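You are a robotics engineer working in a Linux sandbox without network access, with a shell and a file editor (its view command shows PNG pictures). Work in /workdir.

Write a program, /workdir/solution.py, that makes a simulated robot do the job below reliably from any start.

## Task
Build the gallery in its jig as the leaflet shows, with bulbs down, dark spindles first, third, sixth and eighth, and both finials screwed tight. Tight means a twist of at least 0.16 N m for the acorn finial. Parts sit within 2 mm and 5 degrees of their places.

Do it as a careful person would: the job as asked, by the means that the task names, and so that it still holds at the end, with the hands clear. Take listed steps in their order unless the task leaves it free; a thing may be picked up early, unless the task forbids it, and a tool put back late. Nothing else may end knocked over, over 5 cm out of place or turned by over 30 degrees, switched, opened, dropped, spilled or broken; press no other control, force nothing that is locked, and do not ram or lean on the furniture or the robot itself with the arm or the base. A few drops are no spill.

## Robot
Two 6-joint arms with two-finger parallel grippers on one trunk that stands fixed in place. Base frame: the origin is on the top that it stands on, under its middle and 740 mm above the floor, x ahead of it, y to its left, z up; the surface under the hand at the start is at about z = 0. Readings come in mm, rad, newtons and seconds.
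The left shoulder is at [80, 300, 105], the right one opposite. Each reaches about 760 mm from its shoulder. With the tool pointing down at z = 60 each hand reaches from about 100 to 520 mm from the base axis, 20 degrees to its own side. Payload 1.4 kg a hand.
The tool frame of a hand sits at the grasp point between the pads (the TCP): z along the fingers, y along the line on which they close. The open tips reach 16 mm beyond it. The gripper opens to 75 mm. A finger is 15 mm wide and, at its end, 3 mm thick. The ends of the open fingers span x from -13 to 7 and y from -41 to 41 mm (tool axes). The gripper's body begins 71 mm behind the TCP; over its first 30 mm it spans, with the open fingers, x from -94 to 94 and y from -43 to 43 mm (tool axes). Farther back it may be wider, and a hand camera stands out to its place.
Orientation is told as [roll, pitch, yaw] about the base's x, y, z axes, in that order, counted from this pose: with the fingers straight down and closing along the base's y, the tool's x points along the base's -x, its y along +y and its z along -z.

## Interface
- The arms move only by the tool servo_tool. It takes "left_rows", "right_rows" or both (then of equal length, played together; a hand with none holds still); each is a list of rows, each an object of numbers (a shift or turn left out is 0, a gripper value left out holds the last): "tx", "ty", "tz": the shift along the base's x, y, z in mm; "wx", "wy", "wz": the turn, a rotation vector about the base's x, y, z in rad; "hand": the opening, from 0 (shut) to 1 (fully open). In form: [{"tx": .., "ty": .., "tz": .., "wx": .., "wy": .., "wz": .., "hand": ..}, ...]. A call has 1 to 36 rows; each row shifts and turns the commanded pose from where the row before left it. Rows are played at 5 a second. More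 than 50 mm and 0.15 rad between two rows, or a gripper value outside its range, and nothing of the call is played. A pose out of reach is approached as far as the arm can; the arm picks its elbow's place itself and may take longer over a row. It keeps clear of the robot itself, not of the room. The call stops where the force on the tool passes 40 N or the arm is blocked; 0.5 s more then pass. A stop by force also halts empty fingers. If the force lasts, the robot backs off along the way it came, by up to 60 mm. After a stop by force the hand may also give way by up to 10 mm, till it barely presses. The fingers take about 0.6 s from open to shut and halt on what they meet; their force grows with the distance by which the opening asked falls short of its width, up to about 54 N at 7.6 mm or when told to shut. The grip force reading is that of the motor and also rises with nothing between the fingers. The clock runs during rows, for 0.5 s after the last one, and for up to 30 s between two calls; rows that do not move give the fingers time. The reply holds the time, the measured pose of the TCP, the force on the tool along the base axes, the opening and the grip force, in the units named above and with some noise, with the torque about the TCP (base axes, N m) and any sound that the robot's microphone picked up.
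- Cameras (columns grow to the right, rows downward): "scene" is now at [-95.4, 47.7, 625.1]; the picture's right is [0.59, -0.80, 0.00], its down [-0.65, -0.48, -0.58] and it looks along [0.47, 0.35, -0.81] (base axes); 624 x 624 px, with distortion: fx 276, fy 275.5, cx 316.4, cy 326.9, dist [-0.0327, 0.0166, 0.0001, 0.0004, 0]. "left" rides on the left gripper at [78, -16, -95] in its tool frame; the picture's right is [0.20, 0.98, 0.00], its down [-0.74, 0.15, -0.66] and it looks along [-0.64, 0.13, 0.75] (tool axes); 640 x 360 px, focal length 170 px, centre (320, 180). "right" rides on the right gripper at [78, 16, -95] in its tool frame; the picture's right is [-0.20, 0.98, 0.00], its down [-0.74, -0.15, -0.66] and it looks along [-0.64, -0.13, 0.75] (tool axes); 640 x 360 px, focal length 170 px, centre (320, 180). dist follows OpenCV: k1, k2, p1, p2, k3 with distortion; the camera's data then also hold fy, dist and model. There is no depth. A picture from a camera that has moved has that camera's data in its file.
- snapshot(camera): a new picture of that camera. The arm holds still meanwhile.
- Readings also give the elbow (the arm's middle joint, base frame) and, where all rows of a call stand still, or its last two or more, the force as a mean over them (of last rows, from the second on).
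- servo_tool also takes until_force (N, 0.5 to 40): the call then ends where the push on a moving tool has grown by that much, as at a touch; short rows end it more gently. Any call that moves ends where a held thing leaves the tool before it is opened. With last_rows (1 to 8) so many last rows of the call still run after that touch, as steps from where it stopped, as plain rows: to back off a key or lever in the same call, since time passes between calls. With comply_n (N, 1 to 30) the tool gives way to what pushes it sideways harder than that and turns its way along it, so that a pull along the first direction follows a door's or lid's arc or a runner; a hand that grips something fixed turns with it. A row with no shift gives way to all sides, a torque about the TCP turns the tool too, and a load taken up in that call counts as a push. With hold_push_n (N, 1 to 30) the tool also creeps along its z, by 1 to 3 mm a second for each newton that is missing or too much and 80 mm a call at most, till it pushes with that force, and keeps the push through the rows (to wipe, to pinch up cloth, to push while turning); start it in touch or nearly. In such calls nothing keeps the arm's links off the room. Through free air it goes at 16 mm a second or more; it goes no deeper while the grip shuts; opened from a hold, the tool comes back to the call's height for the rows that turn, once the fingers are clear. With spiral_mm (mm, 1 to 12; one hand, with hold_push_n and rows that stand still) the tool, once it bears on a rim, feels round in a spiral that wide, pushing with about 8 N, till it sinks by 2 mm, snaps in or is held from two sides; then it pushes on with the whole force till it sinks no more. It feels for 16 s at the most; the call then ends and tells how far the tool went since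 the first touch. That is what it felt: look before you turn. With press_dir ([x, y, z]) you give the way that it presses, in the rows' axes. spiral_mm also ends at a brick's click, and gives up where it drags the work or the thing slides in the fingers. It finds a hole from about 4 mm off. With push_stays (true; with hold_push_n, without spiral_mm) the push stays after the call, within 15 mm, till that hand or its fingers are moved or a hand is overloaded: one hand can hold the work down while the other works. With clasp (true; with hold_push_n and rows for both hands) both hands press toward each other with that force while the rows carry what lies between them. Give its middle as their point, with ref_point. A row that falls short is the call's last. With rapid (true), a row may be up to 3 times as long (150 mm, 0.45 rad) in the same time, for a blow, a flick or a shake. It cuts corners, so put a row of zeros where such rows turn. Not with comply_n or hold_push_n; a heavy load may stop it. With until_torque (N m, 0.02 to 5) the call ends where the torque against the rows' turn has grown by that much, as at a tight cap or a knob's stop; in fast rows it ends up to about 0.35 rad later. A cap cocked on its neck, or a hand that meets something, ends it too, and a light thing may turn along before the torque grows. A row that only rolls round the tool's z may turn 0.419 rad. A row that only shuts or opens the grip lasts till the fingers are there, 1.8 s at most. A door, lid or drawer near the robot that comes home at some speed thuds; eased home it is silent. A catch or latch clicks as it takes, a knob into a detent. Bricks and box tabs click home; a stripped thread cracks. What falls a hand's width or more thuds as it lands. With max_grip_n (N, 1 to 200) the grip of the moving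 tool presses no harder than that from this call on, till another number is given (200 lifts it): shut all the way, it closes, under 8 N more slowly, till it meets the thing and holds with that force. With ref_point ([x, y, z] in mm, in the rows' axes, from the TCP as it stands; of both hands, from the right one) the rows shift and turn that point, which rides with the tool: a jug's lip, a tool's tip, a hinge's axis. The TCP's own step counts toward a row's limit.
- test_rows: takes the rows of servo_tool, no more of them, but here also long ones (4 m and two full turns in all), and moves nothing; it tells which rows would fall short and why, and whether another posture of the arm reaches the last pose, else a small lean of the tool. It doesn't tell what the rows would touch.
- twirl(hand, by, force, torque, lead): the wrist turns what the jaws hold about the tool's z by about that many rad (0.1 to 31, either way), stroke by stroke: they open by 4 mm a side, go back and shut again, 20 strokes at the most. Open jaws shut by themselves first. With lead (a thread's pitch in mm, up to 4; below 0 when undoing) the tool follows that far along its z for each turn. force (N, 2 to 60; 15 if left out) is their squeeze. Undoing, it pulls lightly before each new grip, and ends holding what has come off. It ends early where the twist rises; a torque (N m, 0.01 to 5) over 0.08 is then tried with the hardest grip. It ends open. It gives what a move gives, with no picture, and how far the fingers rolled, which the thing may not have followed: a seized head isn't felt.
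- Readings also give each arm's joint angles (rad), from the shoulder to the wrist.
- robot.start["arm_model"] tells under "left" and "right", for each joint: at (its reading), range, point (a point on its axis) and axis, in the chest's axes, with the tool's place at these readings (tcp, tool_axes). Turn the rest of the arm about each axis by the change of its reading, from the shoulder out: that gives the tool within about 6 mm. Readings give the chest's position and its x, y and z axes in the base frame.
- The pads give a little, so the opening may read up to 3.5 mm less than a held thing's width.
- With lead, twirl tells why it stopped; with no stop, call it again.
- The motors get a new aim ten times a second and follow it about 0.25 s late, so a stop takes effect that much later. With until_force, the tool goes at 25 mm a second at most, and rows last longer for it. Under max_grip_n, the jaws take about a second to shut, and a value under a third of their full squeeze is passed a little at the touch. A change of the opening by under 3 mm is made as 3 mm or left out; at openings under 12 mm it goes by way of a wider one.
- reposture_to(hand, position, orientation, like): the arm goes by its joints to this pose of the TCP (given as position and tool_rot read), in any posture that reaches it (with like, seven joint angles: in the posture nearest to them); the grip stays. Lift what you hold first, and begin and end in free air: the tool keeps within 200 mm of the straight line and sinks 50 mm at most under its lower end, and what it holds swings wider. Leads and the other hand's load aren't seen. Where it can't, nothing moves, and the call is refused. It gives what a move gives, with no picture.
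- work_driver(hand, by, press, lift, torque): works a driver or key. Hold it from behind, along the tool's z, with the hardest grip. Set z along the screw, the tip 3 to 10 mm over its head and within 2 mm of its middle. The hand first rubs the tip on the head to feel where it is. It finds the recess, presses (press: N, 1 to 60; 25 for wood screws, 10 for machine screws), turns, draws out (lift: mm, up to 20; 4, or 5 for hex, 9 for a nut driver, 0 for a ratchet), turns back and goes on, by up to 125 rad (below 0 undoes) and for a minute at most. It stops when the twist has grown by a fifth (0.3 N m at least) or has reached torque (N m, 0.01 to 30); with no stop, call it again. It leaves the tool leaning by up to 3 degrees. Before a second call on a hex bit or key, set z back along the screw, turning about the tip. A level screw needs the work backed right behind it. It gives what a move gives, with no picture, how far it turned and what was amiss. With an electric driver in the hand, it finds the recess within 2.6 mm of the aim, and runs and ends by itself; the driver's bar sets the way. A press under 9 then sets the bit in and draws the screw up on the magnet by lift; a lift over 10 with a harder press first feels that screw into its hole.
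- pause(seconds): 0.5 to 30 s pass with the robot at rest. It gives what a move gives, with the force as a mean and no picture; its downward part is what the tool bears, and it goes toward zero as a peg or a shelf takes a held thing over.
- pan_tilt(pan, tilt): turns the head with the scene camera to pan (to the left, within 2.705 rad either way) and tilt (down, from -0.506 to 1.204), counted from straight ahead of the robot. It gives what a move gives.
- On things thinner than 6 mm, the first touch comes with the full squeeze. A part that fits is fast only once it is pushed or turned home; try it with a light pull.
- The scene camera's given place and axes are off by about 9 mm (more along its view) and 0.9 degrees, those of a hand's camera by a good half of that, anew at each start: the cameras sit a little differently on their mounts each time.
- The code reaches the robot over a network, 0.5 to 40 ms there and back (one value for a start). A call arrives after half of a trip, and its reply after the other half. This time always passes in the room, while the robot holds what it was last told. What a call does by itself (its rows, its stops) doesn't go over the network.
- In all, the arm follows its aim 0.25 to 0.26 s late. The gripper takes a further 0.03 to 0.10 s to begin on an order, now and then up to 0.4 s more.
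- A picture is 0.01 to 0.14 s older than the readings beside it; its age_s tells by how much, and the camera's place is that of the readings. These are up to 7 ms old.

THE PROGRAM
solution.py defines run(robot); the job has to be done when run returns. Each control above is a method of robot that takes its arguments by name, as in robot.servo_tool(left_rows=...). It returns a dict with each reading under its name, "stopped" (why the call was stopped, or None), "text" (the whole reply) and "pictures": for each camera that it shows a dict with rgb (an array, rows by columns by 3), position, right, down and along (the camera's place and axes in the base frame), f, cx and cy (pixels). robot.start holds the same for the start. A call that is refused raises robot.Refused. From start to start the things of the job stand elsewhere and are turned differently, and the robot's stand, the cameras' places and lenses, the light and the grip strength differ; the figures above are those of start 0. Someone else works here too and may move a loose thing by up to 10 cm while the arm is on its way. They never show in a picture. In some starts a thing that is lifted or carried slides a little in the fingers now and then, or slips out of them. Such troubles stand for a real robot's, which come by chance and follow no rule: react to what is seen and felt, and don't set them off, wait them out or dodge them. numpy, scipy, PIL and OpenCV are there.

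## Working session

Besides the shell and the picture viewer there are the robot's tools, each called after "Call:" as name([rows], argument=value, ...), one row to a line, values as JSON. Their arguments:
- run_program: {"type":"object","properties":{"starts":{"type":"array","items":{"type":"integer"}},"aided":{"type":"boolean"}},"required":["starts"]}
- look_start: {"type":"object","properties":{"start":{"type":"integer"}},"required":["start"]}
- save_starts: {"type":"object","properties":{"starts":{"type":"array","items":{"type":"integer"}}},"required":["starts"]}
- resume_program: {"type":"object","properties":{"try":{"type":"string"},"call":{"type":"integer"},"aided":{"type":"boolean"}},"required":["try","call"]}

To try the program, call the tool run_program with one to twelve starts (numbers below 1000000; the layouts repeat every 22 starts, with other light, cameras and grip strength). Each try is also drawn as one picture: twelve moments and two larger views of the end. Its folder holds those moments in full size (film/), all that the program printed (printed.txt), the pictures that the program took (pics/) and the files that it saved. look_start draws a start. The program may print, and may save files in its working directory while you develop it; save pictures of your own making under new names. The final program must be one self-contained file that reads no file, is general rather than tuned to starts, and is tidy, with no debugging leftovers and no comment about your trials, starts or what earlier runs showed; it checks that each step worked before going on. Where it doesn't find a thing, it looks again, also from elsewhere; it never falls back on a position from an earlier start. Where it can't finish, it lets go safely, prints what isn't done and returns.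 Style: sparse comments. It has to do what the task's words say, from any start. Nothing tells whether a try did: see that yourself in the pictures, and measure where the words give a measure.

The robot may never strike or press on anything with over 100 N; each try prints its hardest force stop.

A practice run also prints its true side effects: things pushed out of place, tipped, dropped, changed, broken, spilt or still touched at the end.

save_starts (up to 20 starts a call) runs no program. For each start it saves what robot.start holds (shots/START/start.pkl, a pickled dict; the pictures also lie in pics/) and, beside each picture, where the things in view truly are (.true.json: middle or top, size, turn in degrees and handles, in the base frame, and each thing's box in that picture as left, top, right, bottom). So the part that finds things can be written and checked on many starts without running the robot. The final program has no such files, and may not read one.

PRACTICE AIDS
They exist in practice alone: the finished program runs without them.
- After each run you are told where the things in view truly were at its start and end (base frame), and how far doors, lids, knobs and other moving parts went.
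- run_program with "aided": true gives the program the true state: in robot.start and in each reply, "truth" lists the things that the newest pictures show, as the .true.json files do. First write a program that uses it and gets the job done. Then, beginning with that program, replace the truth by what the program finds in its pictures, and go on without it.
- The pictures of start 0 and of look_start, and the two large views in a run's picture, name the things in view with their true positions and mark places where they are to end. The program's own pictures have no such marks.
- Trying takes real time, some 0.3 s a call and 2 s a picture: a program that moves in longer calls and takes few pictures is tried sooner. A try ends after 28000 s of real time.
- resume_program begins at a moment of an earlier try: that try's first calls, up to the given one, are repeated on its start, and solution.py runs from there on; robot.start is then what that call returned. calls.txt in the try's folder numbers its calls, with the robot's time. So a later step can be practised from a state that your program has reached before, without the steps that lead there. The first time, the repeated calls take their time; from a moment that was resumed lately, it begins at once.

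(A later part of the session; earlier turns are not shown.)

```bash
cd /workdir; cat src/a_geometry.py src/b_kinematics.py src/c_vision.py
```

```text
"""Builds the spindle gallery in its jig. Lengths are in mm, angles in rad."""
from functools import lru_cache
from itertools import product

import cv2
import numpy as np

EYE = np.eye(3)
X, Y, Z = EYE


# ---------------------------------------------------------------- poses

def dot(a, b):
    return np.einsum('...i,...i', a, b)


def norm(v):
    return np.sqrt(dot(v, v))


def unit(v):
    return v / np.maximum(norm(v), 1e-9)[..., None]


def turn(w):
    return cv2.Rodrigues(np.array(w, float))[0]


def pose(p=(0, 0, 0), R=EYE):
    T = np.eye(4)
    T[:3, :3], T[:3, 3] = R, p
    return T


def spin(w):
    return pose(R=turn(w))


def flat(x, y, z, yaw=0.0):
    return pose((x, y, z), turn(Z * yaw))


def inv(T):
    return pose(-T[:3, 3] @ T[:3, :3], T[:3, :3].T)


def carry(T, points):
    return np.asarray(points, float) @ T[:3, :3].T + T[:3, 3]


def shifted(T, by):
    return pose(T[:3, 3] + by, T[:3, :3])


def nudged(T, twist):
    return pose(T[:3, 3] + twist[:3], turn(twist[3:]) @ T[:3, :3])


def about(point, w):
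    R = turn(w)
    return pose(point - R @ point, R)


def gap(A, B):
    """The twist that nudges A to B."""
    return np.r_[B[:3, 3] - A[:3, 3], cv2.Rodrigues(B[:3, :3] @ A[:3, :3].T)[0].ravel()]


def lever(r):
    """Moves a twist to a point that lies r away."""
    M = np.eye(6)
    M[:3, 3:] = [[0, r[2], -r[1]], [-r[2], 0, r[0]], [r[1], -r[0], 0]]
    return M


def both(R):
    return np.kron(np.eye(2), R)


def swing(a, b):
    """The shortest turn from direction a to direction b."""
    c = np.cross(a, b)
    return turn(unit(c) * np.arctan2(norm(c), np.dot(a, b)))


def lean(T):
    return np.arccos(np.clip(T[2, 2], -1, 1))


def heading(v):
    return np.arctan2(v[1], v[0])


# ---------------------------------------------------------------- shapes

class Shape:
    """Boxes and turned profiles, with the edges that a camera sees of them."""
    RIM, HOLE, CREASE, UNSEEN = range(4)
    WEIGHT = np.array([1, 1, 0.35, 0], np.float32)

    def __init__(self, boxes=(), blocks=(), lathes=(), holes=(), lines=(), drums=(), bulk=(), step=6.0):
        self.boxes = [np.array(b, float) for b in (*boxes, *blocks)]
        self.lathes = [(x * X + y * Y, np.array(profile, float)) for x, y, profile in lathes]
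        self.step, marks, bands = step, [], []
        for box, i, a, b in product(self.boxes[:len(boxes)], range(3), (0, 1), (0, 1)):
            j, k = (i + 1) % 3, (i + 2) % 3
            ends = box.copy()
            ends[:, j], ends[:, k] = box[a, j], box[b, k]
            marks += self.line(*ends, EYE[j] * (2 * a - 1), EYE[k] * (2 * b - 1))
        for line in lines:
            marks += self.line(*np.array(line, float))
        for x, y, z, r, up in holes:
            marks += self.ring(np.array([x, y, z]), r, (0, up), (0, up), self.HOLE)
        for centre, profile in self.lathes:
            steps = np.diff(profile, axis=0)
            normals = unit(steps[:, ::-1] * [1, -1])
            for i, n in enumerate(normals):
                if i and np.linalg.det(normals[i - 1:i + 1]) > 0.7:
                    marks += self.ring(centre + Z * profile[i, 1], profile[i, 0], normals[i - 1], n, self.RIM)
                count = int(np.ceil(norm(steps[i]) / 3)) if n[0] > 0.2 else 0
                bands += [[*centre[:2], *(profile[i] + steps[i] * (k + 0.5) / count), *n] for k in range(count)]
        self.marks, self.bands = np.array(marks).reshape(-1, 13), np.array(bands).reshape(-1, 6)
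        self.solids = np.array([[*b.mean(0), *(b[1] - b[0]) / 2, 0] for b in self.boxes + list(np.array(bulk))]
                               + [[x, y, (lo + hi) / 2, r, r, (hi - lo) / 2, 1] for x, y, r, lo, hi in drums])
        rounds = [(x, y, z, r) for x, y, r, lo, hi in drums for z in np.linspace(lo, hi, int((hi - lo) / 10) + 2)]
        self.cloud = np.array([m[:3] for m in marks] + [
            (x + r * np.cos(a), y + r * np.sin(a), z) for x, y, z, r in rounds for a in np.arange(6) * np.pi / 3])
        self.count = len(marks) + 2 * len(bands)
        self.middle = (self.cloud.min(0) + self.cloud.max(0)) / 2
        self.radius = norm(self.cloud - self.middle).max()

    def line(self, p, q, a, b):
        length = norm(q - p)
        count = int(max(1, min(length, 9 * np.sqrt(length)) / self.step))
        return [[*(p + (q - p) * (k + 0.5) / count), *unit(q - p), *a, *b, self.RIM] for k in range(count)]

    def ring(self, centre, r, a, b, kind):
        count = int(np.clip(r * 2.2, 10, 24))
        sense = a[1] if kind == self.HOLE else 1
        spokes = [turn(Z * (k + 0.5) * 2 * np.pi / count)[:, 0] for k in range(count)]
        return [[*(centre + r * e), *np.cross(Z, e) * sense, *(a[0] * e + a[1] * Z), *(b[0] * e + b[1] * Z), kind]
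                for e in spokes]

    def edges(self, eye, every=1):
        """For one eye or many: edge points, the normals of their sight planes, and their kinds."""
        eye, marks = eye[..., None, :], self.marks[::every].astype(eye.dtype)
        points, tangent, a, b = np.split(marks[:, :12], 4, axis=1)
        sight, rim = unit(eye - points), marks[:, 12] == self.RIM
        fa, fb, normal = dot(sight, a), dot(sight, b), unit(np.cross(tangent, sight))
        normal[rim & (dot(normal, a + b) < 0)] *= -1
        kind = np.where(rim & (np.minimum(fa, fb) > 0), self.CREASE, marks[:, 12].astype(int))
        kind[np.maximum(fa, fb) < np.where(rim, 0.08, 0.25)] = self.UNSEEN
        out = [(points + 0 * sight, normal, kind)]
        x, y, r, z, nr, nz = self.bands[::every].astype(eye.dtype).T
        ex, ey, ez = eye[..., 0] - x, eye[..., 1] - y, eye[..., 2] - z
        c = (nr * r - nz * ez) / (nr * np.hypot(ex, ey) + 1e-9)
        for side in (-1, 1):
            f = np.arctan2(ey, ex) + side * np.arccos(np.clip(c, -1, 1))
            u, v = np.cos(f), np.sin(f)
            out.append((np.stack([x + r * u, y + r * v, z + 0 * f], -1), np.stack([nr * u, nr * v, nz + 0 * f], -1),
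                        np.where(np.abs(c) < 0.95, self.RIM, self.UNSEEN)))
        return [np.concatenate(part, eye.ndim - 2) for part in zip(*out)]

    def hides(self, eye, points, grow=-0.25):
        far, ray = norm(points - eye) - 0.5, unit(points - eye)
        ray[np.abs(ray) < 1e-9] = 1e-9
        hidden = np.zeros(len(points), bool)
        for lo, hi in self.boxes:
            a, b = (lo - grow - eye) / ray, (hi + grow - eye) / ray
            enter, leave = np.minimum(a, b).max(1), np.maximum(a, b).min(1)
            hidden |= (enter < leave) & (enter < far) & (leave > 0)
        for centre, profile in self.lathes:
            e, level = eye - centre, ray[:, 0] ** 2 + ray[:, 1] ** 2
            mid = -(ray[:, :2] @ e[:2]) / level
            half = np.sqrt(np.maximum(((profile[:, 0].max() + grow) ** 2 - e[:2] @ e[:2]) / level + mid ** 2, 0))
            a, b = (profile[0, 1] - grow - e[2]) / ray[:, 2], (profile[-1, 1] + grow - e[2]) / ray[:, 2]
            enter = np.maximum(np.maximum(mid - half, np.minimum(a, b)), 0)
            leave = np.minimum(np.minimum(mid + half, np.maximum(a, b)), far)
            i = np.nonzero(enter < leave)[0]
            if len(i):
                depth = enter[i, None] + (leave - enter)[i, None] * np.linspace(0.02, 0.98, 14)
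                p = e + depth[..., None] * ray[i, None]
                wall = np.interp(p[..., 2], profile[1:-1, 1], profile[1:-1, 0]) + grow
                hidden[i] |= (norm(p[..., :2]) < wall).any(1)
        return hidden


JIG_TOP, BOARD_TOP, RACK_TOP = 26.0, 9.0, 21.0
FOOT_HIGH, TOP_HIGH, POST_HIGH, ROD_HIGH, TENON = 20.0, 16.0, 60.0, 106.0, 9.0
HOLES = (np.arange(8) - 3.5) * 28
RODS = (-127.0, 127.0)
RACK_HOLES = list(product((-100, -45, 10, 65), (0, 75)))


def slab(x, y, lo, hi):
    return (-x, -y, lo), (x, y, hi)


def jig_shape():
    top, inner, outer, tip, end, back = 34.5, 18.4, 31.3, 109.5, 145.5, 158.5
    blocks, lines = [], []
    for s, t in product((-1, 1), (-1, 1)):
        for a, b in (((tip, inner), (back, outer)), ((end, 0), (back, inner))):
            blocks.append(np.sort([(s * a[0], t * a[1], JIG_TOP), (s * b[0], t * b[1], top)], axis=0))
        path = np.array([(end, 0), (end, inner), (tip, inner), (tip, outer), (back, outer), (back, 0)]) * [s, t]
        for a, b, n in zip(path, path[1:], (-s * X, -t * Y, -s * X, t * Y, s * X)):
            lines += [((*a, top), (*b, top), n, Z), ((*a, JIG_TOP), (*b, JIG_TOP), n, -Z)]
    return Shape(boxes=[slab(back, 100, 0, JIG_TOP)], blocks=blocks, lines=lines)


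def leaflet_shape():
    corners = np.array([(-210, -96, 2), (210, -96, 2), (210, 42, 264), (-210, 42, 264)], float)
    face = unit(np.cross(X, corners[2] - corners[1]))
    lines = [(a, b, face, 0.1 * unit(np.cross(b - a, face)) - face) for a, b in zip(corners, np.roll(corners, -1, 0))]
    return Shape(lines=lines, bulk=[((-212, 23 * k - 98, 0), (212, 96, 44 * k + 46)) for k in range(6)], step=9)


BOARD = slab(164.7, 144.7, 0, BOARD_TOP)
ROD = [(0, 20), (2.7, 20), (2.7, 105.5), (0, 105.5)]
SPINDLE = [(0, 0), (3.9, 0), (3.9, 9), (7.3, 9.01), (7.3, 13.8), (4.4, 17.8), (8.1, 23.6), (8.1, 31.6), (6.4, 42),
           (4.7, 49), (6.2, 54.5), (6.9, 58.7), (6.9, 68.9), (3.9, 68.91), (3.9, 77.3), (0, 77.3)]
POST = [(0, 0), (11.7, 0), (11.7, 12.4), (9.3, 15), (9.7, 30), (9.3, 45), (11.7, 47.6), (11.7, 59.8), (0, 59.8)]
FINIAL = [(0, 0), (11.7, 0), (13.7, 3), (13.7, 13.3), (12.4, 15), (11.2, 20), (9, 26), (3.5, 30.5), (0, 32)]
SHAPES = {
    'jig': jig_shape(),
    'leaflet': leaflet_shape(),
    'board': Shape(boxes=[BOARD], step=9),
    'stand': Shape(boxes=[BOARD] + [((-124.6, y - 16, BOARD_TOP), (90, y + 16, RACK_TOP)) for y in (0, 75)], step=8),
    'foot rail': Shape(boxes=[slab(144.9, 17.6, 0, 19.7)], lathes=[(x, 0, ROD) for x in RODS],
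                       holes=[(x, 0, FOOT_HIGH, 4.1, 1) for x in HOLES], drums=[(x, 0, 3, 20, ROD_HIGH) for x in RODS]),
    'top rail': Shape(boxes=[slab(144.7, 14.4, 0, 15.7)], holes=[(x, 0, TOP_HIGH, 3, 1) for x in RODS]),
    'spindle': Shape(lathes=[(0, 0, SPINDLE)], drums=[(0, 0, 4.2, 0, 78), (0, 0, 7.3, 9, 69), (0, 0, 8.5, 22, 38)]),
    'post': Shape(lathes=[(0, 0, POST)], holes=[(0, 0, POST_HIGH, 3, 1), (0, 0, 0, 3, -1)], drums=[(0, 0, 12, 0, 60)]),
    'finial': Shape(lathes=[(0, 0, FINIAL)], holes=[(0, 0, 0, 3, -1)],
                    drums=[(0, 0, 14, 0, 15), (0, 0, 11.5, 15, 24), (0, 0, 7, 24, 32)]),
}


# ---------------------------------------------------------------- arm geometry

LOW = np.array([-2.583, -1.535, 0.035, -1.535, 0.035, -2.059])
HIGH = np.array([3.019, 2.059, 3.054, 1.535, 3.106, 2.059])
SHOULDER, UPPER, FORE, CRANK, WRIST = np.array([20.0, 0, 105]), 264.0, 245.0, 60.0, 74.0
TOOL = np.array([44.0, 0, 166.3])
MASSES = np.array([1.47, 0.98, 0.47, 0.4, 0.7])
DOWN = np.diag([-1.0, 1, -1])

# A finger's corners in the tool frame, y counted outward from its gripping face.
FINGER_TIP = np.array([(3.6, -0.6, 16), (6.0, 2.5, 16), (-2.2, 0, 16), (-2.2, 3, 16), (-16.8, 0.2, 0.5), (-16.8, 5, 0.5),
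                       (6.5, 7.5, -12.8), (6.5, 1, -12.8), (-28.4, 1, -12.8), (-28.4, 7.5, -12.8)])
FINGER_ROOT = np.vstack([FINGER_TIP[-4:], [(6.6, 23.5, -51), (6.5, 3.2, -51), (8, 25, -72), (8, 3, -72),
                                           (-69.7, 3.8, -60), (-69.7, 24, -60)]])
FINGER_FRONT = np.array([(6.04, 2.53, 15.87), (6.5, 7.48, -12.75), (6.65, 23.5, -51)])
FINGER_BACK = np.array([(-2.23, 0.03, 16), (-16.8, 0.22, 0.47), (-51, 2.5, -38.8)])
FINGER_INNER = np.array([(3.58, -0.58, 15.86), (6.46, 3.16, -51)])
PALM = np.array(list(product((-94, 8), (-48, 48), (-60, -125))), float)
FULL_OPEN = 75.0


def base_of(side):
    return np.array([60.0, 300 * side, 0])


def chain(q, side):
    """The tool's pose, and a point and a direction on each joint's axis."""
    R = turn(Z * -side * q[0])
    points, axes = [base_of(side)], [Z * -side]
    for link, angle in zip((SHOULDER, UPPER * Z, FORE * Z - CRANK * X), q[1:4]):
        points.append(points[-1] + R @ link)
        axes.append(R[:, 1])
        R = R @ turn(Y * angle)
    points += [points[-1] + WRIST * R[:, 2]] * 2
    axes.append(-side * R[:, 0])
    R = R @ turn(X * -side * (q[4] - np.pi / 2))
    axes.append(-side * R[:, 2])
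    R = R @ turn(Z * -side * q[5])
    return pose(points[-1] + R @ TOOL, R), np.array(points), np.array(axes)


def joints(T, side):
    """Joint angles for a tool pose; a pose too far away gets a straight elbow beyond its limit."""
    w = T[:3, 3] - T[:3, :3] @ TOOL - base_of(side)
    M = turn(Z * -heading(w)) @ T[:3, :3]
    pitch, yaw = np.arctan2(M[0, 2], M[2, 2]), np.arcsin(np.clip(-M[1, 2], -1, 1))
    pitch = (pitch + 1) % (2 * np.pi) - 1
    N = turn(X * -yaw) @ turn(Y * -pitch) @ M
    x = np.hypot(w[0], w[1]) - SHOULDER[0] - WRIST * np.sin(pitch)
    z = w[2] - SHOULDER[2] - WRIST * np.cos(pitch)
    fore = np.hypot(FORE, CRANK)
    c = (x * x + z * z - UPPER ** 2 - fore ** 2) / (2 * UPPER * fore)
    bend = np.arccos(np.clip(c, -1, 1))
    q1 = np.arctan2(x, z) - np.arctan2(fore * np.sin(bend), UPPER + fore * np.cos(bend))
    q2 = bend + np.arctan2(CRANK, FORE) if c < 0.98 else -1.0
    return np.array([-side * heading(w), q1, q2, pitch - q1 - q2, np.pi / 2 - side * yaw, -side * heading(N[:, 0])])


def leeway(q):
    return min((q - LOW).min(), (HIGH - q).min())


def gravity(T, points, axes):
    """The torque of the arm's own weight on each joint, in N m."""
    centres = np.vstack([(points[1:4] + points[2:5]) / 2, points[4] + 20 * T[:3, 2], carry(T, (-40, 0, -85))])
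    out = np.zeros(6)
    for j in range(1, 6):
        arm = MASSES[j - 1:] @ (centres[j - 1:] - points[j])
        out[j] = 9.81e-3 * (axes[j, 1] * arm[0] - axes[j, 0] * arm[1])
    return out


def lens_mount(side):
    axes = np.array([(0.2033 * side, 0.9791, 0), (-0.7385, 0.1532 * side, -0.6566), (-0.6428, 0.1336 * side, 0.7543)])
    u, _, v = np.linalg.svd(axes.T)
    return pose((77.88, -16.12 * side, -94.85), u @ v)


def on_finger(points, sign, width):
    return (points + Y * width / 2) * [1, sign, 1]


@lru_cache(None)
def hand_balls(side, width):
    """Balls (x, y, z, radius) in the tool frame that cover the fingers and the body."""
    finger = []
    for z in (14.5, 11, 7, 3, -2, -7, -13, -20, -28, -37, -47, -58):
        thick = np.interp(-z, (-16, 12.8, 51), (3, 7.5, 23.5))
        back = np.interp(-z, (-16, -0.5, 60), (-5, -18, -70)) + thick / 2
        front = 7 - thick / 2
        finger += [(x, thick / 2, z, thick * 0.55) for x in np.linspace(back, front, int((front - back) / thick * 1.3) + 2)]
    finger = np.array(finger)
    fingers = np.vstack([np.c_[on_finger(finger[:, :3], sign, width), finger[:, 3]] for sign in (-1, 1)])
    body = [(x, y, z, 17) for x in np.linspace(-80, -5, 5) for y in (-32, -11, 11, 32) for z in (-76, -98)]
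    body += [(78, -16 * side, -97, 23), (50, -10 * side, -108, 18), (25, -5 * side, -112, 18)]
    body += [(-44, 0, z, 38) for z in (-125, -150, -175)]
    return fingers, np.array(body, float)


def arm_balls(points, axes, side):
    links = [points[k] + (points[k + 1] - points[k]) * f for k in (2, 3) for f in (0, 0.25, 0.5, 0.75)]
    motor = [points[4] + side * axes[4] * d for d in (35, 65)]
    return np.array(links + motor), np.array([45] * 8 + [36] * 2)


# ---------------------------------------------------------------- pictures

class View:
    """A picture with the pose of its camera, and the state of the arm that took it."""

    def __init__(self, picture, arm=None):
        self.rgb, self.f, self.arm = picture['rgb'], picture['f'], arm
        self.centre = np.array([picture['cx'], picture['cy']]) - 0.35
        if 'dist' in picture:
            ideal = np.array([[self.f, 0, picture['cx']], [0, self.f, picture['cy']], [0, 0, 1]])
            real = ideal.copy()
            real[1, 1] = picture['fy']
            self.rgb = cv2.undistort(self.rgb, real, np.array(picture['dist']), None, ideal)
        u, _, v = np.linalg.svd(np.array([picture['right'], picture['down'], picture['along']]).T)
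        self.T = pose(picture['position'], u @ v)
        soft = cv2.GaussianBlur(self.rgb.astype(np.float32), (0, 0), 0.6) + 40
        self.tones = cv2.transform(soft, np.array([[0.33, 0.33, 0.33], [1.2, -1.2, 0], [0.45, 0.45, -0.9]], np.float32))
        self.mask = np.zeros(self.rgb.shape[:2], np.uint8)
        self.maps = {}
        if arm is not None:
            self.state = joints(self.T @ inv(arm.mount), arm.side), arm.sense, arm.width

    @property
    def eye(self):
        return self.T[:3, 3]

    def project(self, points):
        v = (points - self.eye) @ self.T[:3, :3]
        return self.centre + self.f * v[..., :2] / np.maximum(v[..., 2:], 1), v[..., 2]

    def onto(self, pixels, z):
        """Where the sight lines of these pixels meet the level z."""
        rays = np.c_[(pixels - self.centre) / self.f, np.ones(len(pixels))] @ self.T[:3, :3].T
        return self.eye + rays * ((z - self.eye[2]) / np.minimum(rays[:, 2], -1e-6))[:, None]

    def shows(self, pixels, depth):
        high, wide = self.mask.shape
        x, y = pixels[..., 0], pixels[..., 1]
        ok = (depth > 20) & (x > 3) & (x < wide - 4) & (y > 3) & (y < high - 4)
        i = np.where(ok[..., None], pixels + 0.5, 0).astype(int)
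        return ok & (self.mask[i[..., 1], i[..., 0]] == 0)

    def paint(self, image, hull, value):
        pixels, depth = self.project(hull)
        if depth.max() > 5:
            cv2.fillConvexPoly(image, cv2.convexHull(np.clip(pixels, -9e3, 9e3).round().astype(np.int32)), value)

    def cover(self, hulls, margin):
        """Masks these convex bodies out."""
        self.mask[:], self.maps = 0, {}
        for hull in hulls:
            self.paint(self.mask, hull, 1)
        self.mask = cv2.dilate(self.mask, np.ones((2 * margin + 1,) * 2, np.uint8))

    def sample(self, image, pixels):
        pixels = pixels.astype(np.float32)
        return cv2.remap(image, pixels[..., 0], pixels[..., 1], cv2.INTER_LINEAR, borderMode=cv2.BORDER_REPLICATE)

    def flow(self, points, about):
        """How the points move in the picture under a twist about a point."""
        R = self.T[:3, :3]
        v = (points - self.eye) @ R
        J = self.f * (R.T[:2] - (v[:, :2] / v[:, 2:])[..., None] * R.T[2]) / v[:, 2, None, None]
        return np.concatenate([J, np.cross((points - about)[:, None], J)], 2)

    def seek(self, edges, reach):
        """How far along its normal each edge truly lies, and how strong it is there."""
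        count = int(reach.max() * 2) + 4
        k, normal = np.arange(-count, count + 1) * 0.5, edges.normal[:, None]
        across = edges.pixels[:, None] + k[:, None] * normal
        profile = sum(self.sample(self.tones, across + a * normal[..., ::-1] * [1, -1]) for a in (-0.8, 0, 0.8)) / 3
        slope, k = profile[:, 2:] - profile[:, :-2], k[2:-2]
        e = norm(slope) / profile[..., 0].mean(1)[:, None]
        e[(edges.kind[:, None] == Shape.HOLE) & (slope[..., 0] < 0)] = 0
        before, at, after, reach = e[:, :-2], e[:, 1:-1], e[:, 2:], reach[:, None]
        peak = (at >= before) & (at > after) & (np.abs(k) <= reach + 0.25)
        merit = peak * at / (at + 0.1) * np.exp(-0.5 * (k / reach) ** 2)
        i = np.arange(len(e)), merit.argmax(1)
        offset = k[i[1]] + 0.25 * (before[i] - after[i]) / np.minimum(before[i] - 2 * at[i] + after[i], -1e-6)
        return np.where(peak[i], offset, 9), at[i] * peak[i]

    def lines(self):
        """The strength of the thinned edges, and the direction of their normals."""
        if 0 not in self.maps:
            gx, gy = (cv2.Sobel(self.tones, cv2.CV_32F, i, 1 - i, scale=0.125) / self.tones[..., :1] for i in (1, 0))
            xx, xy, yy = dot(gx, gx), dot(gx, gy), dot(gy, gy)
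            total, angle = xx + yy, np.arctan2(*(cv2.GaussianBlur(m, (0, 0), 1) for m in (2 * xy, xx - yy))) / 2
            slope = [(np.sqrt(total) * part(angle) * 1e4).astype(np.int16) for part in (np.cos, np.sin)]
            ridge = (cv2.Canny(*slope, 150, 150, L2gradient=True) > 0) & (self.mask == 0)
            self.maps[0] = ridge * total / (total + 0.035 ** 2), angle
        return self.maps[0]

    def edge_map(self, blur):
        """The edges, blurred, for eight directions."""
        if blur not in self.maps:
            strength, angle = self.lines()
            shares = [np.square(np.cos(angle - k * np.pi / 8)) for k in range(8)]
            layers = np.array([cv2.GaussianBlur(strength * cv2.pow(share, 6), (0, 0), blur) for share in shares])
            self.maps[blur] = (np.minimum(layers * (2.5 * blur), 1) * 255).astype(np.uint8)
        return self.maps[blur]

    def support(self, pixels, normal, blur):
        high, wide = self.mask.shape
        way = np.round(np.arctan2(normal[..., 1], normal[..., 0]) / np.pi * 8).astype(int) % 8
        x, y = np.clip(pixels[..., 0] + 0.5, 0, wide - 1), np.clip(pixels[..., 1] + 0.5, 0, high - 1)
        return self.edge_map(blur)[way, y.astype(int), x.astype(int)] / 255

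    def merit(self, shape, poses, blur, every):
        """The support for a shape's edges at each of many poses, and the weight of the edges in view."""
        out = np.zeros((2, len(poses)))
        pixels, depth = self.project(poses[:, :3, 3])
        beyond = (np.abs(pixels - self.centre) - self.centre).max(1) * depth / self.f
        for i in np.array_split(np.nonzero((depth > 20) & (beyond < shape.radius))[0], len(poses) // 3000 + 1):
            local = (inv(self.T) @ poses[i]).astype(np.float32)
            R, p = local[:, :3, :3], local[:, None, :3, 3]
            points, normal, kind = shape.edges(-(p @ R)[:, 0], every)
            points, normal = points @ R.transpose(0, 2, 1) + p, normal @ R.transpose(0, 2, 1)
            pixels = self.centre + self.f * points[..., :2] / np.maximum(points[..., 2:], 1)
            weight = self.shows(pixels, points[..., 2]) * Shape.WEIGHT[kind]
            out[:, i] = dot(weight, self.support(pixels, normal, blur)), weight.sum(1)
        return out * every / shape.count * np.minimum(300 / norm(poses[:, :3, 3] - self.eye), 1.5)

    def hunt(self, edges, flow, cov, rng):
        """Random search, coarse to fine, for the twist that lays the edges on the picture."""
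        root = np.linalg.cholesky(cov + 1e-12 * np.eye(6))
        i = rng.permutation(len(flow))[:300]
        flow = flow[i] @ root
        spread = np.sqrt((flow ** 2).sum((1, 2)).mean())
        tries = rng.normal(size=(3000, 6))
        for k, blur in enumerate([b for b in (5, 3) if b < spread * 0.7] + [2, 2, 1, 1, 1]):
            pixels = edges.pixels[i] + (tries @ flow.reshape(-1, 6).T).reshape(len(tries), -1, 2)
            merit = self.support(pixels, edges.normal[i], blur).mean(1) - 0.002 * (tries ** 2).sum(1)
            best = tries[np.argsort(-merit)[:30]]
            tries = np.vstack([best, np.repeat(best, 25, 0) + rng.normal(size=(750, 6)) * 0.3 * 0.65 ** k])
        return root @ best[0]


class Edges:
    """Edge points as a view shows them, without those that something hides."""

    def __init__(self, view, points, normal, kind, ok):
        self.points, self.kind = points[ok], kind[ok]
        self.pixels = view.project(self.points)[0]
        self.normal = unit((normal[ok] @ view.T[:3, :3])[:, :2])

    def __len__(self):
        return len(self.points)

    @classmethod
    def of(cls, view, shape, T, blockers):
        points, normal, kind = shape.edges(carry(inv(T), view.eye))
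        points = carry(T, points)
        ok = view.shows(*view.project(points)) & (kind != Shape.UNSEEN)
        rays = unit(points - view.eye)
        for other, place in [(shape, T), *blockers]:
            to = carry(place, other.middle) - view.eye
            i = np.nonzero(ok & (to @ to - (rays @ to) ** 2 < other.radius ** 2))[0]
            if len(i):
                back = inv(place)
                ok[i] = ~other.hides(carry(back, view.eye), carry(back, points[i]), -0.25 if place is T else 0.3)
        return cls(view, points, normal @ T[:3, :3].T, kind, ok)

    @classmethod
    def of_fingers(cls, view, T, width):
        lines = []
        for sign in (-1, 1):
            inside = width / 2 - sign * carry(inv(T), view.eye)[1]
            for path, seen in ((FINGER_FRONT, True), (FINGER_BACK, inside > 5), (FINGER_INNER, inside < -3)):
                path = carry(T, on_finger(path, sign, width))
                lines += [(a + (b - a) * f, b - a) for a, b in zip(path, path[1:]) if seen for f in np.linspace(0.1, 0.9, 8)]
        points, tangent = np.array(lines).transpose(1, 0, 2)
        return cls(view, points, np.cross(tangent, points - view.eye), np.zeros(len(points), int), np.ones(len(points), bool))


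def evidence(edges, rows, offset, strength, miss, tolerance):
    """Information matrix and vector of a twist, less what a bias common to all edges could explain."""
    weight = (strength > 0.03) * strength / (strength + 0.1) / (1 + (miss / tolerance) ** 2) ** 2
    weight *= Shape.WEIGHT[edges.kind]
    weight /= 0.4 ** 2 * (1 + weight.sum() / 80)
    A = np.c_[rows, edges.normal, edges.kind == Shape.RIM, edges.kind == Shape.HOLE]
    H, g = A.T @ (weight[:, None] * A), A.T @ (weight * offset)
    bias = np.linalg.inv(H[6:, 6:] + np.diag(np.array([0.12, 0.12, 0.25, 0.3]) ** -2))
    return H[:6, :6] - H[:6, 6:] @ bias @ H[6:, :6], g[:6] - H[:6, 6:] @ bias @ g[6:]


def agreement(edges, strength, miss):
    weight = Shape.WEIGHT[edges.kind]
    return weight @ ((strength > 0.03) & (np.abs(miss) < 0.9)) / weight.sum()
```

```bash
cd /workdir; cat src/d_world.py src/e_arm.py src/f_planner.py
```

```text
# ---------------------------------------------------------------- what is known of arms and things

SEEN = 0.6


def doubt(xy, z, tilt, yaw):
    return np.diag(np.array([xy, xy, z, tilt, tilt, yaw]) ** 2)


class Thing:
    """A part. T is its pose in the base frame, or in the tool frame of the arm that holds it."""

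    def __init__(self, kind):
        self.kind, self.shape, self.T = kind, SHAPES[kind], None
        self.arm = self.index = self.on = self.last_seen = None
        self.match = self.share = self.sunk = 0

    def correct(self, d):
        if self.T is not None:
            self.T = nudged(self.T, d)

    @property
    def place(self):
        return self.T if self.arm is None else self.arm.tool @ self.T

    @property
    def middle(self):
        return carry(self.place, self.shape.middle)

    @property
    def base(self):
        return self if self.on is None else self.on.base

    def lose(self):
        self.last_seen, self.T, self.arm, self.on, self.sunk = self.middle, None, None, None, 0


class Body:
    """How an arm truly stands for its readings: base, zeros, sag, play, slack and camera mount."""
    BASE, ZERO, SAG, PLAY, SLACK, MOUNT = (slice(k, k + 6) for k in range(0, 36, 6))
    SLACK_SIZE = 0.002

    def __init__(self, side):
        self.side, self.mount, self.q, self.sense = side, lens_mount(side), np.zeros(6), np.zeros(6)
        self.index, self.errors = None, np.zeros(36)
        self.errors[self.SAG] = [0, 0.0007, 0.0014, 0.003, 0.015, 0.01]

    def prior(self):
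        free = float(self.side < 0)
        return np.diag(np.r_[8 * free + 0.01, 8 * free + 0.01, 4, 0.012, 0.02, 1e-5, 0.03 * free + 1e-5, [0.025] * 5,
                             1e-5, 0.0005, 0.0008, 0.003, 0.012, 0.015, 0.002, [0.0007] * 5, [self.SLACK_SIZE] * 6,
                             3.5, 3.5, 3.5, 0.007, 0.007, 0.007] ** 2)

    def correct(self, d):
        self.errors = self.errors + d

    def stand(self):
        """The true pose of the frame in which the arm is read."""
        origin = base_of(self.side)
        return nudged(pose(origin), self.errors[self.BASE]) @ pose(-origin)

    def offsets(self, load):
        e = self.errors
        return e[self.ZERO] + e[self.SAG] * load + e[self.PLAY] * self.sense + e[self.SLACK]

    def true(self, q):
        """The tool's true pose at these readings, and its twist by the errors."""
        load = gravity(*chain(q + self.errors[self.ZERO], self.side))
        T, points, axes = chain(q + self.offsets(load), self.side)
        J = np.vstack([np.cross(axes, T[:3, 3] - points).T, axes.T])
        by_base = lever(T[:3, 3] - base_of(self.side))
        return self.stand() @ T, np.hstack([by_base, J, J * load, J * self.sense, J, np.zeros((6, 6))])

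    @property
    def tool(self):
        return self.true(self.q)[0]

    def camera(self):
        T, J = self.true(self.q)
        C = T @ nudged(self.mount, self.errors[self.MOUNT])
        J = lever(C[:3, 3] - T[:3, 3]) @ J
        J[:, self.MOUNT] = both(T[:3, :3])
        return C, J

    def aim(self, T):
        """The readings at which the tool truly stands at T."""
        q = joints(inv(self.stand()) @ T, self.side)
        return q - self.offsets(gravity(*chain(q, self.side)))


class World:
    """A Kalman filter over the arms' errors and the things' poses, fed with the edges in the hands' pictures."""

    def __init__(self):
        self.cov, self.owners = np.zeros((0, 0)), []
        self.rng = np.random.default_rng(0)

    @property
    def things(self):
        """The things whose place is known."""
        return [owner for owner in self.owners if isinstance(owner, Thing) and owner.T is not None]

    def enlist(self, owner, cov=np.zeros((6, 6))):
        n = len(self.cov)
        owner.index = slice(n, n + len(cov))
        self.cov = np.pad(self.cov, (0, len(cov)))
        self.cov[owner.index, owner.index] = cov
        self.owners.append(owner)
        return owner

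    def remember(self):
        return self.cov.copy(), [dict(vars(owner)) for owner in self.owners]

    def recall(self, memory):
        self.cov = memory[0].copy()
        for owner, state in zip(self.owners, memory[1]):
            vars(owner).update(state)

    def put(self, thing, T, cov, arm=None, on=None):
        """Gives a thing a new pose, uncertain by cov and by as much as the thing that it sits on."""
        thing.T, thing.arm, thing.on, i = T, arm, on, thing.index
        J = np.zeros((6, len(self.cov)))
        if on is not None:
            J[:, on.index] = lever(T[:3, 3] - on.T[:3, 3])
        rows = J @ self.cov
        self.cov[i], self.cov[:, i] = rows, rows.T
        self.cov[i, i] = rows @ J.T + cov

    def loosen(self, thing, cov):
        self.cov[thing.index, thing.index] += cov

    def fade(self, arm, keep):
        """An arm's slack is drawn anew as it moves."""
        i = arm.index.start + np.arange(36)[Body.SLACK]
        arm.errors = arm.errors.copy()
        arm.errors[Body.SLACK] *= keep
        self.cov[i] *= keep
        self.cov[:, i] *= keep
        self.cov[i, i] += (1 - keep ** 2) * Body.SLACK_SIZE ** 2

    def correct(self, d):
        for owner in self.owners:
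            owner.correct(d[owner.index])

    def sighting(self, view, thing):
        """A thing's edges (for None the fingers'), their flow, and its twist before the camera by the errors."""
        arm = view.arm
        view.T, by_camera = arm.camera()
        tool, by_tool = arm.true(arm.q)
        J = np.zeros((6, len(self.cov)))
        if thing is None:
            T, edges = tool, Edges.of_fingers(view, tool, arm.width)
            J[:, arm.index] = by_tool
        else:
            T = thing.place
            edges = Edges.of(view, thing.shape, T, [(t.shape, t.place) for t in self.things if t is not thing])
            J[:, thing.index] = np.eye(6) if thing.arm is None else both(tool[:3, :3])
            if thing.arm is not None:
                J[:, arm.index] = lever(T[:3, 3] - tool[:3, 3]) @ by_tool
        J[:, arm.index] -= lever(T[:3, 3] - view.eye) @ by_camera
        return edges, view.flow(edges.points, T[:3, 3]), J

    def solve(self, cov, facts, done):
        """The correction still due after the one done, and the new covariance."""
        info = sum(J.T @ H @ J for J, H, g in facts)
        cov = np.linalg.solve(np.eye(len(cov)) + cov @ info, cov)
        cov = (cov + cov.T) / 2
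        return cov @ (sum(J.T @ g for J, H, g in facts) + info @ done) - done, cov

    def polish(self, view, targets, cov, done, reaches):
        """Iterated update from the nearest edges. Returns the correction, the covariance and each target's match."""
        after, matches = cov, {}
        for most in reaches:
            seen = []
            for target in targets:
                edges, flow, J = self.sighting(view, target)
                if len(edges) >= 10:
                    rows = (edges.normal[..., None] * flow).sum(1)
                    reach = np.clip(1.3 + 2 * np.sqrt(dot(rows @ (J @ after @ J.T), rows)), 1.5, most)
                    seen.append((target, edges, J, rows, *view.seek(edges, reach), reach))
            if not seen:
                break
            step = np.zeros(len(cov))
            for k in range(4):
                facts = [(J, *evidence(edges, rows, offset, strength, offset - rows @ (J @ step), reach * (0.5 + 0.5 ** k)))
                         for _, edges, J, rows, offset, strength, reach in seen]
                step, after = self.solve(cov, facts, done)
            self.correct(step)
            done = done + step
            matches = {target: agreement(edges, strength, offset - rows @ (J @ step))
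                       for target, edges, J, rows, offset, strength, _ in seen}
        return done, after, matches

    def absorb(self, view, targets):
        """Takes in what a picture shows of the targets. Returns for each one in view its match and the share in view."""
        arm = view.arm
        blur = np.sqrt(np.diag(self.cov)[arm.index][Body.MOUNT][:3].max())
        view.T = arm.camera()[0]
        view.cover([carry(arm.tool, hull) for hull in arm.hulls()], 2 + int(blur * 1.5))
        sizes = {t: len(self.sighting(view, t)[0]) for t in targets}
        done, cov, matches, good = np.zeros(len(self.cov)), self.cov, {}, []
        for target in sorted((t for t in targets if sizes[t] >= 10), key=lambda t: (t is not None, -sizes[t])):
            edges, flow, J = self.sighting(view, target)
            if len(edges) < 10:
                continue
            C, start = J @ cov @ J.T, np.zeros(len(cov))
            if ((flow @ C) * flow).sum((1, 2)).mean() > 1.5 ** 2:
                start = cov @ J.T @ np.linalg.solve(C + 1e-12 * np.eye(6), view.hunt(edges, flow, C, self.rng))
                self.correct(start)
            step, after, match = self.polish(view, [target], cov, start, (3, 2))
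            matches[target] = match.get(target, 0)
            if matches[target] > (0.72 if start.any() else SEEN):
                good.append(target)
                done, cov = done + step, after
            else:
                self.correct(-step)
        done, self.cov, final = self.polish(view, good, self.cov, done, (1.6, 1.6))
        matches.update(final)
        view.T = arm.camera()[0]
        return {t: (match, sizes[t] / t.shape.count) for t, match in matches.items() if t is not None}

    def review(self, view, targets):
        """Absorbs an earlier picture."""
        arm = view.arm
        now = arm.q, arm.sense, arm.width
        arm.q, arm.sense, arm.width = view.state
        self.fade(arm, 0)
        seen = self.absorb(view, targets)
        self.fade(arm, 0)
        arm.q, arm.sense, arm.width = now
        return seen


# ---------------------------------------------------------------- moving an arm

ALLOWANCE = np.array([4, 4, 4, 0.02, 0.02, 0.025])


class Trouble(Exception):
    """A step did not work."""


class Arm(Body):
    """One arm. Poses given to it are true ones; it sends the readings that lead there."""

    def __init__(self, robot, world, name):
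        super().__init__(1 if name == 'left' else -1)
        self.robot, self.world, self.name, self.held, self.hold = robot, world, name, None, None
        world.enlist(self, self.prior())
        self.read(robot.start)
        self.sent, self.allowance, self.ready = self.reading, np.zeros(6), False

    def read(self, reply):
        roll, pitch, yaw = reply[self.name + '_tool_rot']
        self.reading = pose(reply[self.name + '_position'], turn(Z * yaw) @ turn(Y * pitch) @ turn(X * roll) @ DOWN)
        self.q, self.width = joints(self.reading, self.side), reply[self.name + '_grip_width']
        self.force = np.array(reply.get(self.name + '_mean force', reply[self.name + '_ft_force']))
        self.torque, self.reply = np.array(reply[self.name + '_wrist_torque']), reply

    def hulls(self):
        return [on_finger(part, sign, self.width) for part in (FINGER_TIP, FINGER_ROOT) for sign in (-1, 1)] + [PALM]

    def play(self, poses, width=None, **options):
        """Plays poses of the readings' frame as rows. Returns whether all of them were played."""
        for first in range(0, len(poses), 36):
            rows, moved, last, sense = [], 0.0, self.sent, self.sense
            for T in poses[first:first + 36]:
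                q = joints(T, self.side)
                if leeway(q) < -0.08:
                    raise Trouble('a pose is out of reach')
                if leeway(q) < 0.01:
                    q = np.clip(q, LOW + 0.01, HIGH - 0.01)
                    T = chain(q, self.side)[0]
                rows.append(dict(zip(('tx', 'ty', 'tz', 'wx', 'wy', 'wz'), gap(last, T).tolist())))
                if width is not None:
                    rows[-1]['hand'] = float(min(width / FULL_OPEN, 1))
                step = q - joints(last, self.side)
                last, sense, moved = T, np.clip(sense + step / 0.004, -1, 1), moved + np.abs(step).max()
            try:
                reply = self.robot.servo_tool(**{self.name + '_rows': rows}, **options)
            except self.robot.Refused as refusal:
                raise Trouble(f'a move was refused ({refusal})')
            self.read(reply)
            self.sent, self.sense = last, sense
            self.world.fade(self, 0.99 * np.exp(-moved / 0.5))
            stopped = reply['stopped'] or 'out of reach' in reply['text']
            if stopped:
                self.sent = self.reading
            if self.held is not None and self.width < 4:
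                thing, self.held = self.held, None
                thing.lose()
                raise Trouble(f'the {thing.kind} has slipped out of the fingers')
            if stopped:
                return False
        return True

    def glide(self, goal, step):
        """Poses on the straight way from the last one sent to goal."""
        twist = gap(self.sent, goal)
        count = int(max(norm(twist[:3]) / step, norm(twist[3:]) / min(0.14, step / 150))) + 1
        return [nudged(self.sent, twist * (k + 1) / count) for k in range(count)]

    def go(self, T, step=15, rest=0, **options):
        poses = self.glide(chain(self.aim(T), self.side)[0], step)
        return self.play(poses + poses[-1:] * rest, **options)

    def nudge(self, twist, step=10, rest=0, **options):
        poses = self.glide(nudged(self.sent, np.r_[twist, np.zeros(6 - len(twist))]), step)
        return self.play(poses + poses[-1:] * rest, **options)

    def follow(self, postures, pace=1.0, **options):
        """Moves through these postures, easing in and out."""
        ends = [joints(self.sent, self.side), *postures]
        path = np.vstack([np.linspace(a, b, 12, endpoint=False) for a, b in zip(ends, postures)] + [ends[-1]])
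        probe = [chain(q, self.side)[0] for q in path]
        steps = np.array([gap(a, b) for a, b in zip(probe, probe[1:])])
        rows = np.r_[0, np.cumsum(np.maximum(norm(steps[:, :3]) / 44, norm(steps[:, 3:]) / 0.135) / pace + 1e-9)]
        k = np.arange(int(rows[-1]) + 3)
        done = np.cumsum(np.minimum(np.minimum(k + 1, len(k) - k) / 3, 1))
        return self.play([chain([np.interp(s, rows, angles) for angles in path.T], self.side)[0]
                          for s in done * rows[-1] / done[-1]], **options)

    def eased(self, T, pivot):
        """T, leaning outward about the pivot as far as the wrist needs at that height."""
        axis = unit(np.cross(pivot - base_of(self.side), Z))
        for _ in range(5):
            T = about(pivot, axis * max(0, self.aim(T)[3] - HIGH[3] + 0.035)) @ T
        return T

    def steer(self, T, **options):
        """Goes to T with the allowance for the joints' friction, and learns that anew."""
        ok = self.go(nudged(T, self.allowance), **options)
        miss = gap(self.tool, T)
        self.allowance = np.clip(self.allowance + 0.6 * miss, -ALLOWANCE, ALLOWANCE)
        return miss if ok else None

    def grip(self, width):
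        self.play([self.sent] * (3 if width else 5), width)

    def relax(self):
        """In free air: takes up an offset between the poses sent and those reached."""
        self.allowance = np.zeros(6)
        if (np.abs(gap(self.sent, self.reading)) > ALLOWANCE).any():
            self.sent = self.reading

    def snapshot(self):
        view = View(self.robot.snapshot(camera=self.name)['pictures'][self.name], self)
        self.q = view.state[0]
        return view

    def balls(self):
        """Centres and radii of balls that cover the whole arm."""
        T, points, axes = chain(self.q, self.side)
        centres, radii = arm_balls(points, axes, self.side)
        upper, hand = np.linspace(points[1], points[2], 5), carry(T, [(0, 0, -20), (-45, 0, -90), (45, 0, -90), (-44, 0, -150)])
        return np.vstack([centres, upper, hand]), np.r_[radii, [50] * 9]


# ---------------------------------------------------------------- planning

# Solids are a centre, half sizes, and whether they are round. These are the robot's mast and pedestals.
FRAME = np.array([(0, 0, 350, 22, 22, 350, 1), (0, 0, 20, 55, 55, 20, 1), (60, 300, 70, 52, 52, 70, 1),
                  (60, -300, 70, 52, 52, 70, 1), (60, 300, 2, 38, 103, 3, 0), (60, -300, 2, 38, 103, 3, 0)], float)


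class Room:
    """The solids that a hand has to keep clear of."""

    def __init__(self, things, arms=()):
        rows = [(np.eye(4), solid) for solid in FRAME] + [(t.T, solid) for t in things for solid in t.shape.solids]
        rows += [(pose(centre), (0, 0, 0, r, r, r, 1)) for arm in arms for centre, r in zip(*arm.balls())]
        self.centre = np.array([carry(T, solid[:3]) for T, solid in rows])
        self.axes = np.array([T[:3, :3] for T, _ in rows])
        self.half = np.array([solid[3:6] for _, solid in rows], float)
        self.round = np.array([solid[6] > 0 for _, solid in rows])

    def distances(self, points, among=slice(None)):
        v = np.abs((points - self.centre[among, None]) @ self.axes[among])
        drums = self.round[among]
        v[drums, :, 0], v[drums, :, 1] = np.hypot(v[drums, :, 0], v[drums, :, 1]), -1e3
        v -= self.half[among, None]
        return norm(np.maximum(v, 0)) + np.minimum(v.max(2), 0)

    def clearance(self, points, radii=0.0, most=30):
        middle = (points.min(0) + points.max(0)) / 2
        near = self.distances(middle[None])[:, 0] < (norm(points - middle) + radii).max() + most
        least = min((points[:, 2] - radii).min(), most)
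        return min(least, (self.distances(points, near) - radii).min()) if near.any() else least

    def hand_clearance(self, T, side, width, most=30):
        return min(self.clearance(carry(T, balls[:, :3]), balls[:, 3], most) for balls in hand_balls(side, round(width)))


def raised(q, side, by):
    """A posture with the hand higher up: leaning outward and drawn inward as far as wrist and elbow need."""
    T = shifted(chain(q, side)[0], Z * by)
    out = unit((T[:3, 3] - base_of(side)) * [1, 1, 0])
    for _ in range(70):
        up = joints(T, side)
        if up[2] < min(q[2], 0.6):
            T = shifted(T, out * -3)
        elif up[3] > HIGH[3] - 0.04:
            T = about(T[:3, 3], np.cross(out, Z) * 0.02) @ T
        else:
            return np.clip(up, LOW + 0.02, HIGH - 0.02)
    return q


def route(arm, room, goal, widths, load):
    """Legs of postures (up, across, down) with room to spare for hand, forearm and load, or None."""
    start, side, stand = joints(arm.sent, arm.side), arm.side, arm.stand()

    def measure(q):
        T, points, axes = chain(q + arm.offsets(gravity(*chain(q, side))), side)
        T = stand @ T
        spare = [room.hand_clearance(T, side, width, 50) for width in widths]
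        spare += [room.clearance(*arm_balls(points, axes, side), 50)]
        return min(spare + [room.clearance(carry(T, points), 0, 50) for points in load])

    def passes(a, b, wanted):
        probe = [chain(q, side)[0] for q in np.linspace(a, b, 5)]
        sweep = 4 * max(norm(g[:3]) + 90 * norm(g[3:]) for g in map(gap, probe, probe[1:])) + 1e-6
        share = 0.0
        while share < 1:
            spare = measure(a + (b - a) * share) - wanted
            if spare < 0:
                return False
            share += (spare + 4) / sweep
        return True

    def ladder(q):
        rungs = [(q, measure(q))]
        for lift in (25, 30, 35, 40, 50, 60):
            up = raised(rungs[-1][0], side, lift)
            if not passes(rungs[-1][0], up, min(rungs[0][1] - 2.5, 5)):
                break
            rungs.append((up, measure(up)))
        return rungs

    ups, downs = ladder(start), ladder(goal)
    pairs = sorted(product(range(len(ups)), range(len(downs))), key=lambda ij: sum(ij) + max(ij))
    for wanted, (i, j) in product((22, 12), pairs):
        (a, spare_a), (b, spare_b) = ups[i], downs[j]
        near, far = sorted((a, b), key=lambda q: norm((chain(q, side)[0][:3, 3] - base_of(side))[:2]))
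        drawn_in = np.r_[0.8 * far[0] + 0.2 * near[0], near[1:]]
        for way in ([a, b], [a, drawn_in, b]):
            if min(spare_a, spare_b) > wanted + 2 and all(passes(p, q, wanted) for p, q in zip(way, way[1:])):
                return [[q for q, _ in ups[1:i + 1]], *([q] for q in way[1:]), [q for q, _ in downs[:j]][::-1]]
    return None


class Grip:
    """A way to hold a thing: the tool's pose in its frame, tilted in the fingers' plane, and the width there."""

    def __init__(self, height, width, tilt, pad, floor=-99.0, along=0.0, cost=0.0):
        R = turn(Y * -tilt) @ DOWN
        T = pose((along, 0, height) - R @ (Z * pad), R)
        self.T = shifted(T, Z * max(0, floor - carry(T, FINGER_TIP)[:, 2].min()))
        self.width, self.tilt, self.cost = width, tilt, cost + 1.5 * min(abs(tilt - 0.1), 1.2) ** 1.5


STEEP, SLANTED = np.radians(np.arange(-30, 51, 10)), np.radians(np.arange(-160, 161, 10))
GRIPS = {
    'foot rail': [Grip(9, 36, t, 10, 3, x, abs(x) / 15) for t in STEEP for x in (0, -50, 50)],
    'top rail': [Grip(8, 30, t, 10, 3, x, abs(x) / 15) for t in STEEP for x in (0, -50, 50, -90, 90)],
    'spindle': [Grip(62, 14, t, 10) for t in STEEP] + [Grip(62, 14, t, 13, cost=2) for t in SLANTED],
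    'post': [Grip(53, 24, t, pad, cost=(pad - 9) / 2) for t in SLANTED[5:-5] for pad in (9, 12)],
    'finial': [Grip(8, 28, t, 10, 2.5) for t in STEEP] + [Grip(8, 28, t, pad, cost=pad / 2 - 4) for t in SLANTED for pad in (10, 13)],
}
WIDE, AJAR = 13, 7

# The moves of a thing onto itself. A post may also be turned upside down.
TURNS = {kind: np.array([flat(0, 0, 0, a) for a in np.arange(0, 6.28, np.pi if 'rail' in kind else np.pi / 12)]) for kind in GRIPS}
SYMMETRIES = {**TURNS, 'post': np.vstack([TURNS['post'], pose(Z * POST[-1][1], DOWN) @ TURNS['post']])}


def approach(H):
    """The steepest way up that keeps a thing between the fingers."""
    return unit(Z - H[:3, 1] * H[2, 1])


def stance_for(arm, room, poses, width, rises, sight=None):
    """The best of these tool poses, each to be kept along a way up. Returns cost and number, or None."""
    back, side, ranked = inv(arm.stand()), arm.side, []
    offsets = arm.offsets(np.array([0, 8, 5, 1, 0, 0]))
    reach = norm(poses[:, :3, 3] - poses[:, :3, :3] @ TOOL - base_of(side) - SHOULDER * Z)
    for k in np.nonzero((poses[:, 2, 2] < -0.2) & (np.abs(poses[:, 2, 1]) < 0.6) & (reach < 620))[0]:
        H = poses[k]
        q = joints(back @ H, side) - offsets
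        if leeway(q) > 0.04:
            up = joints(back @ shifted(H, approach(H) * rises[-1]), side) - offsets
            excess = max(0, up[3] - HIGH[3] + 0.15)
            up[3] -= excess
            spare = min(leeway(q), leeway(up))
            if spare > 0.04 and excess < 0.3:
                strain = 0.2 * abs(q[5]) + 0.5 * abs(q[4] - np.pi / 2) + 0.1 / (q[2] - 0.3)
                ranked.append((strain + 0.08 / spare + 5 * excess, k))
    best = None
    for cost, k in sorted(ranked):
        if best is not None and cost + 0.5 > best[0]:
            break
        H = poses[k]
        clear = min(room.hand_clearance(shifted(H, approach(H) * rise), side, width) for rise in rises)
        if sight is not None:
            line = np.linspace(sight, carry(H, arm.mount[:3, 3]), 12)[2:]
            cost += 0.15 * max(0, 12 - room.clearance(line))
        if clear > 0.8 and (best is None or cost + 4 / clear < best[0]):
            best = cost + 4 / clear, k
    return best
```

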